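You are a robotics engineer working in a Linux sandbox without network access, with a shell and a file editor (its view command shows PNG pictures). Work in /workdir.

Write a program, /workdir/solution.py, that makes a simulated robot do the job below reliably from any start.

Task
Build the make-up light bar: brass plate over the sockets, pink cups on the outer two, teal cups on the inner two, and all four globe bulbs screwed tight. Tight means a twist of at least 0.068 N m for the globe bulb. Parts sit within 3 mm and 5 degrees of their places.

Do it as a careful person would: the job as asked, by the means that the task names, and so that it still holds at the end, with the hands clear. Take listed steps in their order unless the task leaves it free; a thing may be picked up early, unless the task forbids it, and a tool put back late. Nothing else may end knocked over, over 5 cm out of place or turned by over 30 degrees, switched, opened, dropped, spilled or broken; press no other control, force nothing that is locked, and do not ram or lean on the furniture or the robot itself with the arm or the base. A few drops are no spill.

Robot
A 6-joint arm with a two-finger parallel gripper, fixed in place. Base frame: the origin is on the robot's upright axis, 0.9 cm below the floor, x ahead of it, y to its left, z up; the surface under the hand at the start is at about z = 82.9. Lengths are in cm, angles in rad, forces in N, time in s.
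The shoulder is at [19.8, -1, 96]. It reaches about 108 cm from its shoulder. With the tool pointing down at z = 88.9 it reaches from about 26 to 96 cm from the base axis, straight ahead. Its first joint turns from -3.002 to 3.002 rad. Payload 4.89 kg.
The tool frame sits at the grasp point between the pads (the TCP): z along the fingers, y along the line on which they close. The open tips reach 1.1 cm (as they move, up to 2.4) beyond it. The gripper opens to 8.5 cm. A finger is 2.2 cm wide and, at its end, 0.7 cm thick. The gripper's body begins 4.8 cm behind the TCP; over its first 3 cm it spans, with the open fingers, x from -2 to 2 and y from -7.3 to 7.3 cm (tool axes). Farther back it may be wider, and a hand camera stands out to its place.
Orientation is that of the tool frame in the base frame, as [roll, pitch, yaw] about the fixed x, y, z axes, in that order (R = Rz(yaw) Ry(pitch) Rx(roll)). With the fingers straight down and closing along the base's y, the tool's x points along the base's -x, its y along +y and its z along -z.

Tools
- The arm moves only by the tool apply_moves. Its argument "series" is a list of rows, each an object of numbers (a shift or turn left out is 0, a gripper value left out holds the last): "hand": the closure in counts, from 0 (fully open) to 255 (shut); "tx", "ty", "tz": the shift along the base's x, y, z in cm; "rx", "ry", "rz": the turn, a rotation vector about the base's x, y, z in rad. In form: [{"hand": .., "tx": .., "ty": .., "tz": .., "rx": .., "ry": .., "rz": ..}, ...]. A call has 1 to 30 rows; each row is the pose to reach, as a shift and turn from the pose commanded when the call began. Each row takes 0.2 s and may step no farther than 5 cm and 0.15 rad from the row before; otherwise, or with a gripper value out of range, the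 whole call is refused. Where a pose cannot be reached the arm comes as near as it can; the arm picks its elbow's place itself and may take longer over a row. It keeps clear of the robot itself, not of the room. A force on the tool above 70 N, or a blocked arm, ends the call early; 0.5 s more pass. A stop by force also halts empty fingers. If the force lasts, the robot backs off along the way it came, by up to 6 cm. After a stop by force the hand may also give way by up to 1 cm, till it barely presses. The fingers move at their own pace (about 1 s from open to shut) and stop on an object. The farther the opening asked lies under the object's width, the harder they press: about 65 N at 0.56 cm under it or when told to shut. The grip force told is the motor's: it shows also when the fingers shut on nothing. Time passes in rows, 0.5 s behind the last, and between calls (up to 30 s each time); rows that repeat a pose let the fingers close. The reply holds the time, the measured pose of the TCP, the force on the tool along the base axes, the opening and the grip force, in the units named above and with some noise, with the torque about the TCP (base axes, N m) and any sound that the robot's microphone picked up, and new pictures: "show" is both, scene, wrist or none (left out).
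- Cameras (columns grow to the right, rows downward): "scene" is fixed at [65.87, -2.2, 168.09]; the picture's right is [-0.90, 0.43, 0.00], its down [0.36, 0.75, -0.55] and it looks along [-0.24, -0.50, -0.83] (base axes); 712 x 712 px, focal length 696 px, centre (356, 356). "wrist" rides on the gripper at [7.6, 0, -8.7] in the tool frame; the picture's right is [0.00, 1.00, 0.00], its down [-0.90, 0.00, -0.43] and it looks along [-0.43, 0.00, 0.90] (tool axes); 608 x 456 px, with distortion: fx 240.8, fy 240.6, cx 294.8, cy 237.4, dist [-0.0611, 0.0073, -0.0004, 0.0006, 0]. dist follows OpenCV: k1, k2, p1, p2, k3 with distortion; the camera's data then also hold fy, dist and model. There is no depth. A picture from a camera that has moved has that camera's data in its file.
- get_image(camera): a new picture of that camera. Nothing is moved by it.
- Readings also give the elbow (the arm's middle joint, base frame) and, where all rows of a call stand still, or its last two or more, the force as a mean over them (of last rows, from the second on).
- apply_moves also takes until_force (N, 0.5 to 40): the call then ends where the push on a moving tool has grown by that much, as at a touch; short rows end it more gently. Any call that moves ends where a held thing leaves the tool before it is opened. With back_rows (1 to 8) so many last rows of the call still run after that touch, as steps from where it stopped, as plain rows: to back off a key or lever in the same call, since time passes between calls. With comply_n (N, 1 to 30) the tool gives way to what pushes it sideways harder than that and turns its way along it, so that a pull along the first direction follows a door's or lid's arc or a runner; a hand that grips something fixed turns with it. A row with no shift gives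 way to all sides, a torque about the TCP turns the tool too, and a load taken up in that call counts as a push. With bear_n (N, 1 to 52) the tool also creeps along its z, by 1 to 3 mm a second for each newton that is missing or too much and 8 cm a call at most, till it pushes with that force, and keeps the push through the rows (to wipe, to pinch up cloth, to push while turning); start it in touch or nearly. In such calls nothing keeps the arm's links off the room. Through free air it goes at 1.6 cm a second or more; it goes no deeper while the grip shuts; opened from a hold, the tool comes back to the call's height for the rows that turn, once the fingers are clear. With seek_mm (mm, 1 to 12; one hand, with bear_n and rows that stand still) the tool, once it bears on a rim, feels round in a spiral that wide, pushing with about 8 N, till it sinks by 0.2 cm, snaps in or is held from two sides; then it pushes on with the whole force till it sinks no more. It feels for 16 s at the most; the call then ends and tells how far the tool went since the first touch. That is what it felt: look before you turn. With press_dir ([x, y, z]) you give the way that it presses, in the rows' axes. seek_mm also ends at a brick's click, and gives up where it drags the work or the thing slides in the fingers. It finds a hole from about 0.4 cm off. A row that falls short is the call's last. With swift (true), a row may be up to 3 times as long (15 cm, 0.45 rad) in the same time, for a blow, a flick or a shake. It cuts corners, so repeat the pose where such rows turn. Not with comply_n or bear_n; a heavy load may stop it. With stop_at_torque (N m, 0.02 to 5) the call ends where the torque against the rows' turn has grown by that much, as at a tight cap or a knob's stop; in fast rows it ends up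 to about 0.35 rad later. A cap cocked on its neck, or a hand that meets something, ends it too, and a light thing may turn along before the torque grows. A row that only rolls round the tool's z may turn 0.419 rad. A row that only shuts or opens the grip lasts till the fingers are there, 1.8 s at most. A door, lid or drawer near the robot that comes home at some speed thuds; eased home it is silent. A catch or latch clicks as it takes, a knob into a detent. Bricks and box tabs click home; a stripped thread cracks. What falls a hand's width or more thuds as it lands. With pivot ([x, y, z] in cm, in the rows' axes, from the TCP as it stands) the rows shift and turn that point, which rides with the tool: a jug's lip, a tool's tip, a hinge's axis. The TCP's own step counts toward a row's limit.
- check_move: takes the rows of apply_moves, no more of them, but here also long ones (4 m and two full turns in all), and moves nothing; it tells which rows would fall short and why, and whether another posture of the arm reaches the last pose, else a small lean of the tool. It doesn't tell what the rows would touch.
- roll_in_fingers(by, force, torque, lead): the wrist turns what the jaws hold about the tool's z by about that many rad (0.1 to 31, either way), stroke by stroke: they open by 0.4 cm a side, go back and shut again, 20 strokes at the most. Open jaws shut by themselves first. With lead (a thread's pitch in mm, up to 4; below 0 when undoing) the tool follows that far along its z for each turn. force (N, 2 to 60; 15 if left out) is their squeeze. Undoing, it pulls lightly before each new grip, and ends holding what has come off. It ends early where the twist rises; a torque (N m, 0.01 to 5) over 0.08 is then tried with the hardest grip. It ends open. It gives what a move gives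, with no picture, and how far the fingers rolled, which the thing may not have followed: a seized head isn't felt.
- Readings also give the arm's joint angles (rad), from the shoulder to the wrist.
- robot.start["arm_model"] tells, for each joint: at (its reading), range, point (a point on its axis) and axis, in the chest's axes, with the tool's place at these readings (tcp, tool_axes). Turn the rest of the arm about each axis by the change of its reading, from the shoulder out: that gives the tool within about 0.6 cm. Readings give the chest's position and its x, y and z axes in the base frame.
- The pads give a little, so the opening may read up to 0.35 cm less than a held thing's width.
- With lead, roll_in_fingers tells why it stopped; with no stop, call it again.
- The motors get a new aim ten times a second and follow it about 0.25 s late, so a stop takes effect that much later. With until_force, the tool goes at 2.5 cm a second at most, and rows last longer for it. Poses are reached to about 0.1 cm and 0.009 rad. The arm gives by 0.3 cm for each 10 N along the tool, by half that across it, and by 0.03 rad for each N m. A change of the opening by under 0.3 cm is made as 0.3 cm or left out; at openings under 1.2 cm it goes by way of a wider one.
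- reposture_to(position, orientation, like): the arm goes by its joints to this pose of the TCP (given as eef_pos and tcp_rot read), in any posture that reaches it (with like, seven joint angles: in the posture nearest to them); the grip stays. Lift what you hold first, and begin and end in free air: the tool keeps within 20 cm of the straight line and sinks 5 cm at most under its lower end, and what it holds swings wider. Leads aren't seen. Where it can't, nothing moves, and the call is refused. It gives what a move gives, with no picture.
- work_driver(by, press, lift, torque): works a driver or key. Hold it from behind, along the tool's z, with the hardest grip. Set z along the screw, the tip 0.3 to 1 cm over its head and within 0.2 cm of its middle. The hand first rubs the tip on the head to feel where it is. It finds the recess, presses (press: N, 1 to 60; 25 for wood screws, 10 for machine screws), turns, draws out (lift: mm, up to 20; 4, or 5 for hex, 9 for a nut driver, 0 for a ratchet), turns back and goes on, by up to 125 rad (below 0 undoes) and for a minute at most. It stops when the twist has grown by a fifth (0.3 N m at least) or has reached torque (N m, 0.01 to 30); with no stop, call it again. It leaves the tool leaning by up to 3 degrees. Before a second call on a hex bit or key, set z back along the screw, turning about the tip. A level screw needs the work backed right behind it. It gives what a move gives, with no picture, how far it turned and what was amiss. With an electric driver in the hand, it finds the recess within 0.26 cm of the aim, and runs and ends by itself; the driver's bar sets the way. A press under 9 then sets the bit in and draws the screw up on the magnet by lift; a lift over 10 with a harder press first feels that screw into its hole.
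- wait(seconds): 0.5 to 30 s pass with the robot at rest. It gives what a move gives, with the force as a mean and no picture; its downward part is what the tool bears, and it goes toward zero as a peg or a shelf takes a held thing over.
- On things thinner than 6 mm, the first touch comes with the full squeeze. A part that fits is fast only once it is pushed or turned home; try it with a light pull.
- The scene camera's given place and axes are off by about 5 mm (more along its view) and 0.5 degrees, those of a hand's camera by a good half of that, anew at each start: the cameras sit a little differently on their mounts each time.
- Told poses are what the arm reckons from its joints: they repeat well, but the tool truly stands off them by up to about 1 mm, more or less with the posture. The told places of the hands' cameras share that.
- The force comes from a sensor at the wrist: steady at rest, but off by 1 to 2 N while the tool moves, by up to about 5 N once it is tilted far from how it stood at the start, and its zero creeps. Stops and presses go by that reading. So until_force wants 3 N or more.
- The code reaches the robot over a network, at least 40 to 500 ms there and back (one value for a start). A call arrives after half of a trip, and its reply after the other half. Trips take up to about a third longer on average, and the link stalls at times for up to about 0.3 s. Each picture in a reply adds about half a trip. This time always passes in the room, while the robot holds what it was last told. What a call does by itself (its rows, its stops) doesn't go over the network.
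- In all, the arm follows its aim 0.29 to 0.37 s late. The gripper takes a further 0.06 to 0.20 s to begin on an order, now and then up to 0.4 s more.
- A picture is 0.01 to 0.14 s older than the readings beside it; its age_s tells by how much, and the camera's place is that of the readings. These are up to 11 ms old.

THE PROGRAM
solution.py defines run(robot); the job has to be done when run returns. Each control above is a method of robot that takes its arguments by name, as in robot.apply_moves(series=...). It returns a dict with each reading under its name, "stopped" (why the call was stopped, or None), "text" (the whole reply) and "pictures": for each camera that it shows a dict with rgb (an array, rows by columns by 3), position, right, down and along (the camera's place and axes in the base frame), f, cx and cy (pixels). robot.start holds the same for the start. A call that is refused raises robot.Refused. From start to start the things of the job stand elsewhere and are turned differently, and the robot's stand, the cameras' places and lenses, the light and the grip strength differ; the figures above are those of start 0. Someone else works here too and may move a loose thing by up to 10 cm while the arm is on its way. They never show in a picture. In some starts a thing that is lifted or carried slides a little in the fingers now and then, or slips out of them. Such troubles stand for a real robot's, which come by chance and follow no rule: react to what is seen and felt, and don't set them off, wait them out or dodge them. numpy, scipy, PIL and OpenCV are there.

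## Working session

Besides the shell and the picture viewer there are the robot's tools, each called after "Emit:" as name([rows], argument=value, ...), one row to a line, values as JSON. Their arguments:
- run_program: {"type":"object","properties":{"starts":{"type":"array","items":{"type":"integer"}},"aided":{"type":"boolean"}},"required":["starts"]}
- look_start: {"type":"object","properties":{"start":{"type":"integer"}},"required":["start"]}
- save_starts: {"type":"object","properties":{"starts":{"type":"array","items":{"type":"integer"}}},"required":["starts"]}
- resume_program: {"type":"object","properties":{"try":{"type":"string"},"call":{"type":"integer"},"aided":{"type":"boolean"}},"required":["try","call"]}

Start 0 reads:
clock: 0.0
eef_pos: [16.06, -48.8, 113.42]
tcp_rot: [-3.14, 0.002, -3.14]
contact_force: [0.0, 0.0, 0.0]
torque: [0.0, 0.0, 0.0]
width: 8.51
gripper_force: 0.1
joint angles: [-1.641, -0.03, 0.0, 1.623, 1.595, 1.569, -1.642]
elbow: [6.81, 1.18, 138.49]
chest position: [-0.01, 0.01, 96.01]
chest axes: [[1.0, -0.0001, 0.0], [0.0001, 1.0, 0.0], [0.0, 0.0, 1.0]]
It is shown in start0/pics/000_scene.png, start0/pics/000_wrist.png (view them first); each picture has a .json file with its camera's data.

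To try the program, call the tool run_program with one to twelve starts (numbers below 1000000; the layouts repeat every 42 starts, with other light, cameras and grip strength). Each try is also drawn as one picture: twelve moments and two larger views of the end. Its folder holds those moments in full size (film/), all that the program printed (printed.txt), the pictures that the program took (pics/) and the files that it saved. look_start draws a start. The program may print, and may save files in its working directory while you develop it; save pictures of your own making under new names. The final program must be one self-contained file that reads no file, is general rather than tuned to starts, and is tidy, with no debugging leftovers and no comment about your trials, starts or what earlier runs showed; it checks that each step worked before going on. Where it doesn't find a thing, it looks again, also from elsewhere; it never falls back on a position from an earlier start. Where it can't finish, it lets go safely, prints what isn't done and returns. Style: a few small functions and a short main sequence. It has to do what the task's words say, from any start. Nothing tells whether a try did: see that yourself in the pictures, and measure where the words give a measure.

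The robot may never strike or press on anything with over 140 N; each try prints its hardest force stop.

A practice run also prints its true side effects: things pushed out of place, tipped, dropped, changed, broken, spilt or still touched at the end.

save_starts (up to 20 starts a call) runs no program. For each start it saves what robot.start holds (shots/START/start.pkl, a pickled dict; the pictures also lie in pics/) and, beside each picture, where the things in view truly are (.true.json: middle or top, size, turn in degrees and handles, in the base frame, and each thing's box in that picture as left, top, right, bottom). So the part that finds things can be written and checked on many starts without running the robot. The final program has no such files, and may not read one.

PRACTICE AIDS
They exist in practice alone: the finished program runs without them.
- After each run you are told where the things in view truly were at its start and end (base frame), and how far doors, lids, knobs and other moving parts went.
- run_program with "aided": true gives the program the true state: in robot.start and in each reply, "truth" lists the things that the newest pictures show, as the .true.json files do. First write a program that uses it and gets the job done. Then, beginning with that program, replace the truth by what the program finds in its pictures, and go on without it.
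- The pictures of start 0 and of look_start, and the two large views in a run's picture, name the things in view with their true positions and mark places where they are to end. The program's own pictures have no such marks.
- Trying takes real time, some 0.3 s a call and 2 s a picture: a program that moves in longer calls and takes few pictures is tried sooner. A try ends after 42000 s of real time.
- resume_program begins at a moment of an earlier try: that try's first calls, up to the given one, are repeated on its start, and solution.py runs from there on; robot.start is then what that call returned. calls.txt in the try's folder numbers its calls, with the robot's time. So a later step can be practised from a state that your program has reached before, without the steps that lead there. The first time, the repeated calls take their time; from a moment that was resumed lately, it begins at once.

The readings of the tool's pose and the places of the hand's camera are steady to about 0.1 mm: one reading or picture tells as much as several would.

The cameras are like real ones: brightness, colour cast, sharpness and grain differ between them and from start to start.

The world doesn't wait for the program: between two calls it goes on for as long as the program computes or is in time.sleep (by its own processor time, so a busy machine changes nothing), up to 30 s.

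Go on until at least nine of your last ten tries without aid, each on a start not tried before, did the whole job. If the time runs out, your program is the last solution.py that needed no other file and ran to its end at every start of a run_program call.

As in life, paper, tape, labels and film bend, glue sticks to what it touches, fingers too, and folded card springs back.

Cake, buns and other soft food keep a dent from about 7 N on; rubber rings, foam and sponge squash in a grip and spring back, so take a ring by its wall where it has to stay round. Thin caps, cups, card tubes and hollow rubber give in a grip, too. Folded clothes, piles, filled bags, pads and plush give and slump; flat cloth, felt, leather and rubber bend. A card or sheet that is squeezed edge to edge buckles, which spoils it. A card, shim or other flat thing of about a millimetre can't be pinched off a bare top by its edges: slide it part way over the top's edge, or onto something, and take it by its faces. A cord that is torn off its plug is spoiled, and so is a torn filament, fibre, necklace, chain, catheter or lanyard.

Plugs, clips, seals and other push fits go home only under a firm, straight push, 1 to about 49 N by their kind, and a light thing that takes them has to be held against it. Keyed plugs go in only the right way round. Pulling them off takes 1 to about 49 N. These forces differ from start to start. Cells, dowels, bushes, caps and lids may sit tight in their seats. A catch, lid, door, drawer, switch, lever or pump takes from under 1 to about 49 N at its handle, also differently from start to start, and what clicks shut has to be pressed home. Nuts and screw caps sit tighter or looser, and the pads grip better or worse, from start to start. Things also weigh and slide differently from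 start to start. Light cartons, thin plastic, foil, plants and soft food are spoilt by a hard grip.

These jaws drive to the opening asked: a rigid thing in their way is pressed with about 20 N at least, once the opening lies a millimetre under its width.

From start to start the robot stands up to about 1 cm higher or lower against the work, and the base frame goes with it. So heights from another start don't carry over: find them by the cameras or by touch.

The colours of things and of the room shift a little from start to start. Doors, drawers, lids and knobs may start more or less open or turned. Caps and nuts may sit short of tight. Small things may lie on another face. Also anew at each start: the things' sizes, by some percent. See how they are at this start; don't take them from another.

```bash
cd /workdir; ls -laR . | head -50; cat start0/pics/*.json; nproc; free -g; python3 -c "import cv2, scipy, numpy, sys; print(cv2.__version__, scipy.__version__, numpy.__version__, sys.version)"
```

```text
.:
total 16
drwxr-xr-x  4 agent agent 4096 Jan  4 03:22 .
drwxr-xr-x 22 root  root  4096 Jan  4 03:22 ..
drwxr-xr-x  2 agent agent 4096 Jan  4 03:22 pics
drwxr-xr-x  3 agent agent 4096 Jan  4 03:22 start0

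./pics:
total 8
drwxr-xr-x 2 agent agent 4096 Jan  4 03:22 .
drwxr-xr-x 4 agent agent 4096 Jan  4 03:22 ..

./start0:
total 12
drwxr-xr-x 3 agent agent 4096 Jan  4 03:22 .
drwxr-xr-x 4 agent agent 4096 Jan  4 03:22 ..
drwxr-xr-x 2 agent agent 4096 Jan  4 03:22 pics

./start0/pics:
total 1264
drwxr-xr-x 2 agent agent   4096 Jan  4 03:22 .
drwxr-xr-x 3 agent agent   4096 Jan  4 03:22 ..
-rw-r--r-- 1 agent agent    195 Jan  1  1970 000_scene.json
-rw-r--r-- 1 agent agent 828149 Jan  1  1970 000_scene.png
-rw-r--r-- 1 agent agent    273 Jan  1  1970 000_wrist.json
-rw-r--r-- 1 agent agent 444159 Jan  1  1970 000_wrist.png
{"position": [65.87, -2.2, 168.09], "right": [-0.9039, 0.4277, 0.0], "down": [0.3566, 0.7536, -0.5523], "along": [-0.2362, -0.4992, -0.8337], "f": 695.5, "cx": 356.0, "cy": 356.0, "age_s": 0.084}{"position": [8.38, -48.79, 122.04], "right": [-0.0007, 1.0, -0.0009], "down": [0.9026, 0.001, 0.4306], "along": [0.4306, -0.0005, -0.9026], "f": 240.8, "cx": 294.8, "cy": 237.4, "fy": 240.6, "dist": [-0.0611, 0.0073, -0.0004, 0.0006, 0], "model": "radial", "age_s": 0.042}2
               total        used        free      shared  buff/cache   available
Mem:               3           0           3           0           0           3
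Swap:              0           0           0
4.12.0 1.16.1 2.3.5 3.13.15 (main, Aug  5 2026, 12:25:43) [GCC 15.3.0]
```

View /workdir/start0/pics/000_scene.png

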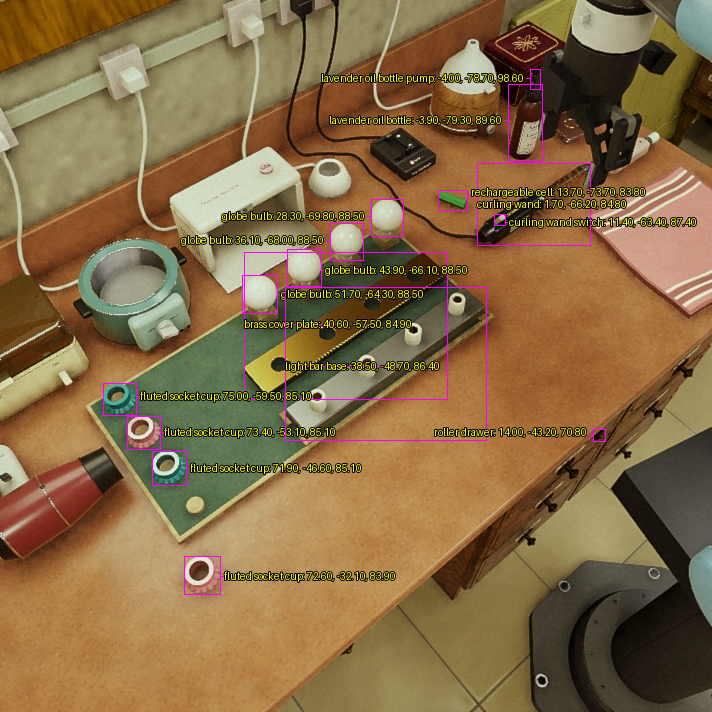

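View /workdir/start0/pics/000_wrist.png

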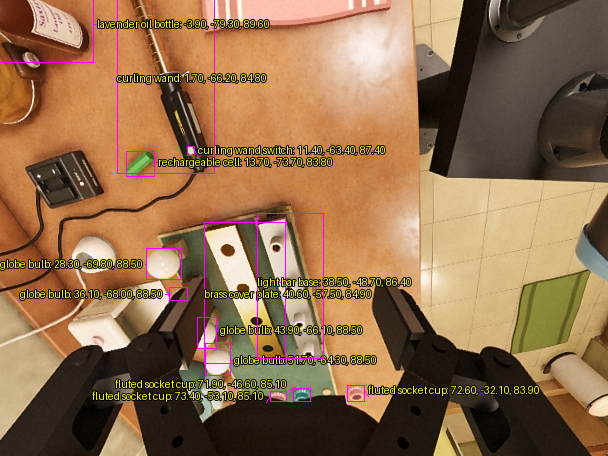

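Emit:
save_starts(starts=[0,1,2,3,4,5,6,7,8,9,10,11,12,13,14,15,16,17,18,19])

```text
shots/0: start.pkl, pics/000_scene.true.json, pics/000_wrist.true.json
shots/1: start.pkl, pics/000_scene.true.json, pics/000_wrist.true.json
shots/2: start.pkl, pics/000_scene.true.json, pics/000_wrist.true.json
shots/3: start.pkl, pics/000_scene.true.json, pics/000_wrist.true.json
shots/4: start.pkl, pics/000_scene.true.json, pics/000_wrist.true.json
shots/5: start.pkl, pics/000_scene.true.json, pics/000_wrist.true.json
shots/6: start.pkl, pics/000_scene.true.json, pics/000_wrist.true.json
shots/7: start.pkl, pics/000_scene.true.json, pics/000_wrist.true.json
shots/8: start.pkl, pics/000_scene.true.json, pics/000_wrist.true.json
shots/9: start.pkl, pics/000_scene.true.json, pics/000_wrist.true.json
shots/10: start.pkl, pics/000_scene.true.json, pics/000_wrist.true.json
shots/11: start.pkl, pics/000_scene.true.json, pics/000_wrist.true.json
shots/12: start.pkl, pics/000_scene.true.json, pics/000_wrist.true.json
shots/13: start.pkl, pics/000_scene.true.json, pics/000_wrist.true.json
shots/14: start.pkl, pics/000_scene.true.json, pics/000_wrist.true.json
shots/15: start.pkl, pics/000_scene.true.json, pics/000_wrist.true.json
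shots/16: start.pkl, pics/000_scene.true.json, pics/000_wrist.true.json
shots/17: start.pkl, pics/000_scene.true.json, pics/000_wrist.true.json
shots/18: start.pkl, pics/000_scene.true.json, pics/000_wrist.true.json
shots/19: start.pkl, pics/000_scene.true.json, pics/000_wrist.true.json
```

```bash
cd /workdir; ls -R shots/0; cat shots/0/pics/000_scene.true.json; echo; python3 -c "
import pickle
d=pickle.load(open('shots/0/start.pkl','rb'))
for k,v in d.items():
    if k=='pictures':
        for c,p in v.items():
            print(c,{a:(b if a!='rgb' else b.shape) for a,b in p.items()})
    else: print(k,repr(v))
"
```

```text
shots/0:
pics
start.pkl

shots/0/pics:
000_scene.json
000_scene.png
000_scene.true.json
000_wrist.json
000_wrist.png
000_wrist.true.json
{"time_s": 0.0, "things": [{"name": "brass cover plate", "centre": [40.6, -57.5, 84.9], "size": [34.0, 5.6, 1.5], "yaw": -167.0, "tilt": 0, "foot_top_z": [84.1, 85.6], "box": [244, 252, 447, 399]}, {"name": "fluted socket cup", "centre": [72.6, -32.1, 83.9], "size": [4.3, 4.3, 2.0], "yaw": -151.0, "tilt": 0, "foot_top_z": [82.9, 84.9], "box": [184, 556, 220, 594]}, {"name": "fluted socket cup", "centre": [71.9, -46.6, 85.1], "size": [4.3, 4.3, 2.0], "yaw": -167.0, "tilt": 0, "foot_top_z": [84.1, 86.1], "box": [152, 451, 186, 485]}, {"name": "fluted socket cup", "centre": [75.0, -59.5, 85.1], "size": [4.3, 4.3, 2.0], "yaw": -167.0, "tilt": 0, "foot_top_z": [84.1, 86.1], "box": [103, 383, 136, 415]}, {"name": "fluted socket cup", "centre": [73.4, -53.1, 85.1], "size": [4.3, 4.3, 2.0], "yaw": -167.0, "tilt": 0, "foot_top_z": [84.1, 86.1], "box": [127, 416, 160, 449]}, {"name": "globe bulb", "centre": [51.7, -64.3, 88.5], "size": [5.0, 5.0, 7.9], "yaw": -167.0, "tilt": 0, "foot_top_z": [84.5, 92.4], "box": [242, 275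, 277, 313]}, {"name": "globe bulb", "centre": [43.9, -66.1, 88.5], "size": [5.0, 5.0, 7.9], "yaw": -167.0, "tilt": 0, "foot_top_z": [84.5, 92.4], "box": [287, 249, 321, 286]}, {"name": "globe bulb", "centre": [36.1, -68.0, 88.5], "size": [5.0, 5.0, 7.9], "yaw": -167.0, "tilt": 0, "foot_top_z": [84.5, 92.4], "box": [330, 223, 363, 260]}, {"name": "globe bulb", "centre": [28.3, -69.8, 88.5], "size": [5.0, 5.0, 7.9], "yaw": -167.0, "tilt": 0, "foot_top_z": [84.5, 92.4], "box": [371, 199, 403, 236]}, {"name": "curling wand switch", "centre": [11.4, -63.4, 87.4], "handles": [[11.3, -63.2, 87.9]], "moves": "turns", "axis": [0.97, 0.23, 0.0], "pivot": [11.5, -63.9, 86.3], "now": -0.0, "shut_open": [0.0, 50.0], "box": [494, 214, 505, 225]}, {"name": "curling wand", "centre": [1.7, -66.2, 84.8], "size": [26.0, 5.2, 3.7], "yaw": -167.0, "tilt": 0, "foot_top_z": [82.9, 86.6], "box": [477, 163, 590, 245]}, {"name": "light bar base", "centre": [38.5, -48.7, 86.4], "size": [33.2, 4.8, 4.6], "yaw": -167.0, "tilt": 0, "foot_top_z": [84.1, 88.7], "box": [285, 287, 486, 440]}, {"name": "rechargeable cell", "centre": [13.7, -73.7, 83.8], "size": [1.7, 5.0, 1.7], "yaw": -147.0, "tilt": 9, "foot_top_z": [82.8, 84.7], "box": [438, 190, 467, 210]}, {"name": "lavender oil bottle pump", "centre": [-4.0, -78.7, 98.6], "handles": [[-3.9, -79.3, 99.2]], "moves": "slides", "axis": [0.0, 0.0, -1.0], "now": -0.0, "shut_open": [0.0, 1.4], "box": [530, 69, 540, 89]}, {"name": "roller drawer", "centre": [14.0, -43.2, 70.8], "handles": [[10.9, -30.3, 70.7]], "moves": "slides", "axis": [-0.23, 0.97, 0.0], "now": 0.0, "shut_open": [0.0, 24.0], "box": [593, 429, 605, 441]}, {"name": "lavender oil bottle", "centre": [-3.9, -79.3, 89.6], "size": [4.4, 4.4, 13.3], "yaw": -167.0, "tilt": 0, "foot_top_z": [82.9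, 96.2], "box": [508, 84, 542, 160]}]}
stopped None
text 'clock: 0.0\neef_pos: [16.06, -48.8, 113.42]\ntcp_rot: [-3.14, 0.002, -3.14]\ncontact_force: [0.0, 0.0, 0.0]\ntorque: [0.0, 0.0, 0.0]\nwidth: 8.51\ngripper_force: 0.1\njoint angles: [-1.641, -0.03, 0.0, 1.623, 1.595, 1.569, -1.642]\nelbow: [6.81, 1.18, 138.49]\nchest position: [-0.01, 0.01, 96.01]\nchest axes: [[1.0, -0.0001, 0.0], [0.0001, 1.0, 0.0], [0.0, 0.0, 1.0]]'
clock 0.0
eef_pos [16.06, -48.8, 113.42]
tcp_rot [-3.14, 0.002, -3.14]
contact_force [0.0, 0.0, 0.0]
torque [0.0, 0.0, 0.0]
width 8.51
gripper_force 0.1
joint angles [-1.641, -0.03, 0.0, 1.623, 1.595, 1.569, -1.642]
elbow [6.81, 1.18, 138.49]
chest position [-0.01, 0.01, 96.01]
chest axes [[1.0, -0.0001, 0.0], [0.0001, 1.0, 0.0], [0.0, 0.0, 1.0]]
scene {'position': array([ 65.87,  -2.2 , 168.09]), 'right': array([-0.9039,  0.4277,  0.    ]), 'down': array([ 0.3566,  0.7536, -0.5523]), 'along': array([-0.2362, -0.4992, -0.8337]), 'f': 695.5, 'cx': 356.0, 'cy': 356.0, 'age_s': 0.084, 'rgb': (712, 712, 3)}
wrist {'position': array([  8.38, -48.79, 122.04]), 'right': array([-7.e-04,  1.e+00, -9.e-04]), 'down': array([0.9026, 0.001 , 0.4306]), 'along': array([ 4.306e-01, -5.000e-04, -9.026e-01]), 'f': 240.8, 'cx': 294.8, 'cy': 237.4, 'fy': 240.6, 'dist': array([-0.0611,  0.0073, -0.0004,  0.0006,  0.    ]), 'model': 'radial', 'age_s': 0.042, 'rgb': (456, 608, 3)}
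arm_model {'at': [-1.64043, -0.02967, 0.0, 1.62298, 1.59523, 1.5694, -1.64148], 'range': [[-2.96706, 2.96706], [-1.65806, 1.95477], [0.0, 0.0], [0.03491, 2.86234], [-1.15192, 4.76475], [-2.96706, 2.96706], [-3.05433, 3.05433]], 'point': [[6.0, 0.0, 0.0], [19.77, -0.96, 0.0], [19.77, -0.96, 0.0], [6.79, 1.21, 42.48], [4.06, -37.88, 41.6], [16.73, -38.77, 41.6], [16.05, -48.76, 31.63]], 'axis': [[0.0, 0.0, 1.0], [0.9976, -0.0695, 0.0], [0.0, 0.0, 0.0], [0.9976, -0.0695, 0.0], [-0.9976, 0.0695, 0.0], [0.0695, 0.9976, -0.002], [0.0012, -0.0021, -1.0]], 'slides': [False, False, False, False, False, False, False], 'tcp': [16.07, -48.79, 17.42], 'tool_axes': [[-1.0, -0.0012, -0.0012], [-0.0012, 1.0, -0.0021], [0.0012, -0.0021, -1.0]]}
```

View /workdir/shots/0/pics/000_scene.png

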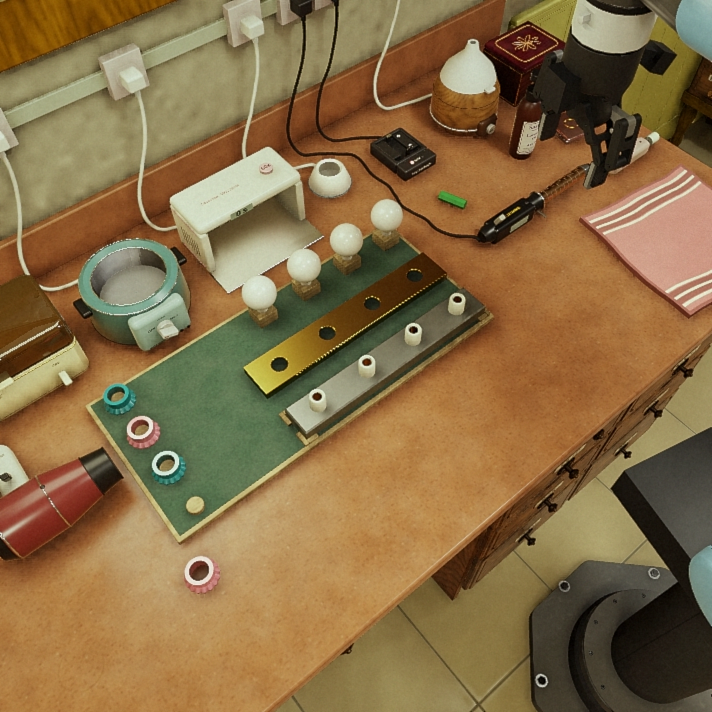

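```bash
cd /workdir; mkdir -p dev; cat > dev/mont.py <<'E'
import sys
from PIL import Image, ImageDraw
def mont(files,out,cols,size=None,labels=None):
    ims=[Image.open(f).convert('RGB') if isinstance(f,str) else Image.fromarray(f) for f in files]
    if size: ims=[i.resize(size,Image.LANCZOS) for i in ims]
    w=max(i.size[0] for i in ims);h=max(i.size[1] for i in ims)
    rows=(len(ims)+cols-1)//cols
    M=Image.new('RGB',(w*cols,h*rows))
    for k,i in enumerate(ims):
        M.paste(i,((k%cols)*w,(k//cols)*h))
        if labels: ImageDraw.Draw(M).text(((k%cols)*w+3,(k//cols)*h+3),str(labels[k]),fill=(255,255,0))
    M.save(out)
E
cd dev; python3 -c "
from mont import *
mont([f'../shots/{i}/pics/000_scene.png' for i in range(1,10)],'m1.png',3,(600,600),list(range(1,10)))
mont([f'../shots/{i}/pics/000_scene.png' for i in range(10,19)],'m2.png',3,(600,600),list(range(10,19)))
"
cd ..; python3 -c "
import json,pickle
for i in range(20):
    d=pickle.load(open(f'shots/{i}/start.pkl','rb'))
    print(i,d['eef_pos'],d['tcp_rot'],d['scene']['position'],d['scene']['f'],d['wrist']['f'],d['joint angles'])
    for t in json.load(open(f'shots/{i}/pics/000_scene.true.json'))['things']:
        if any(k in t['name'] for k in ['brass','cup','bulb','base']):
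            print('    ',t['name'],t['centre'],t.get('size'),t.get('yaw'),t.get('tilt'),t.get('foot_top_z'))
" | head -120
```

```text
Traceback (most recent call last):
  File "<string>", line 5, in <module>
    print(i,d['eef_pos'],d['tcp_rot'],d['scene']['position'],d['scene']['f'],d['wrist']['f'],d['joint angles'])
                                      ~^^^^^^^^^
KeyError: 'scene'
```

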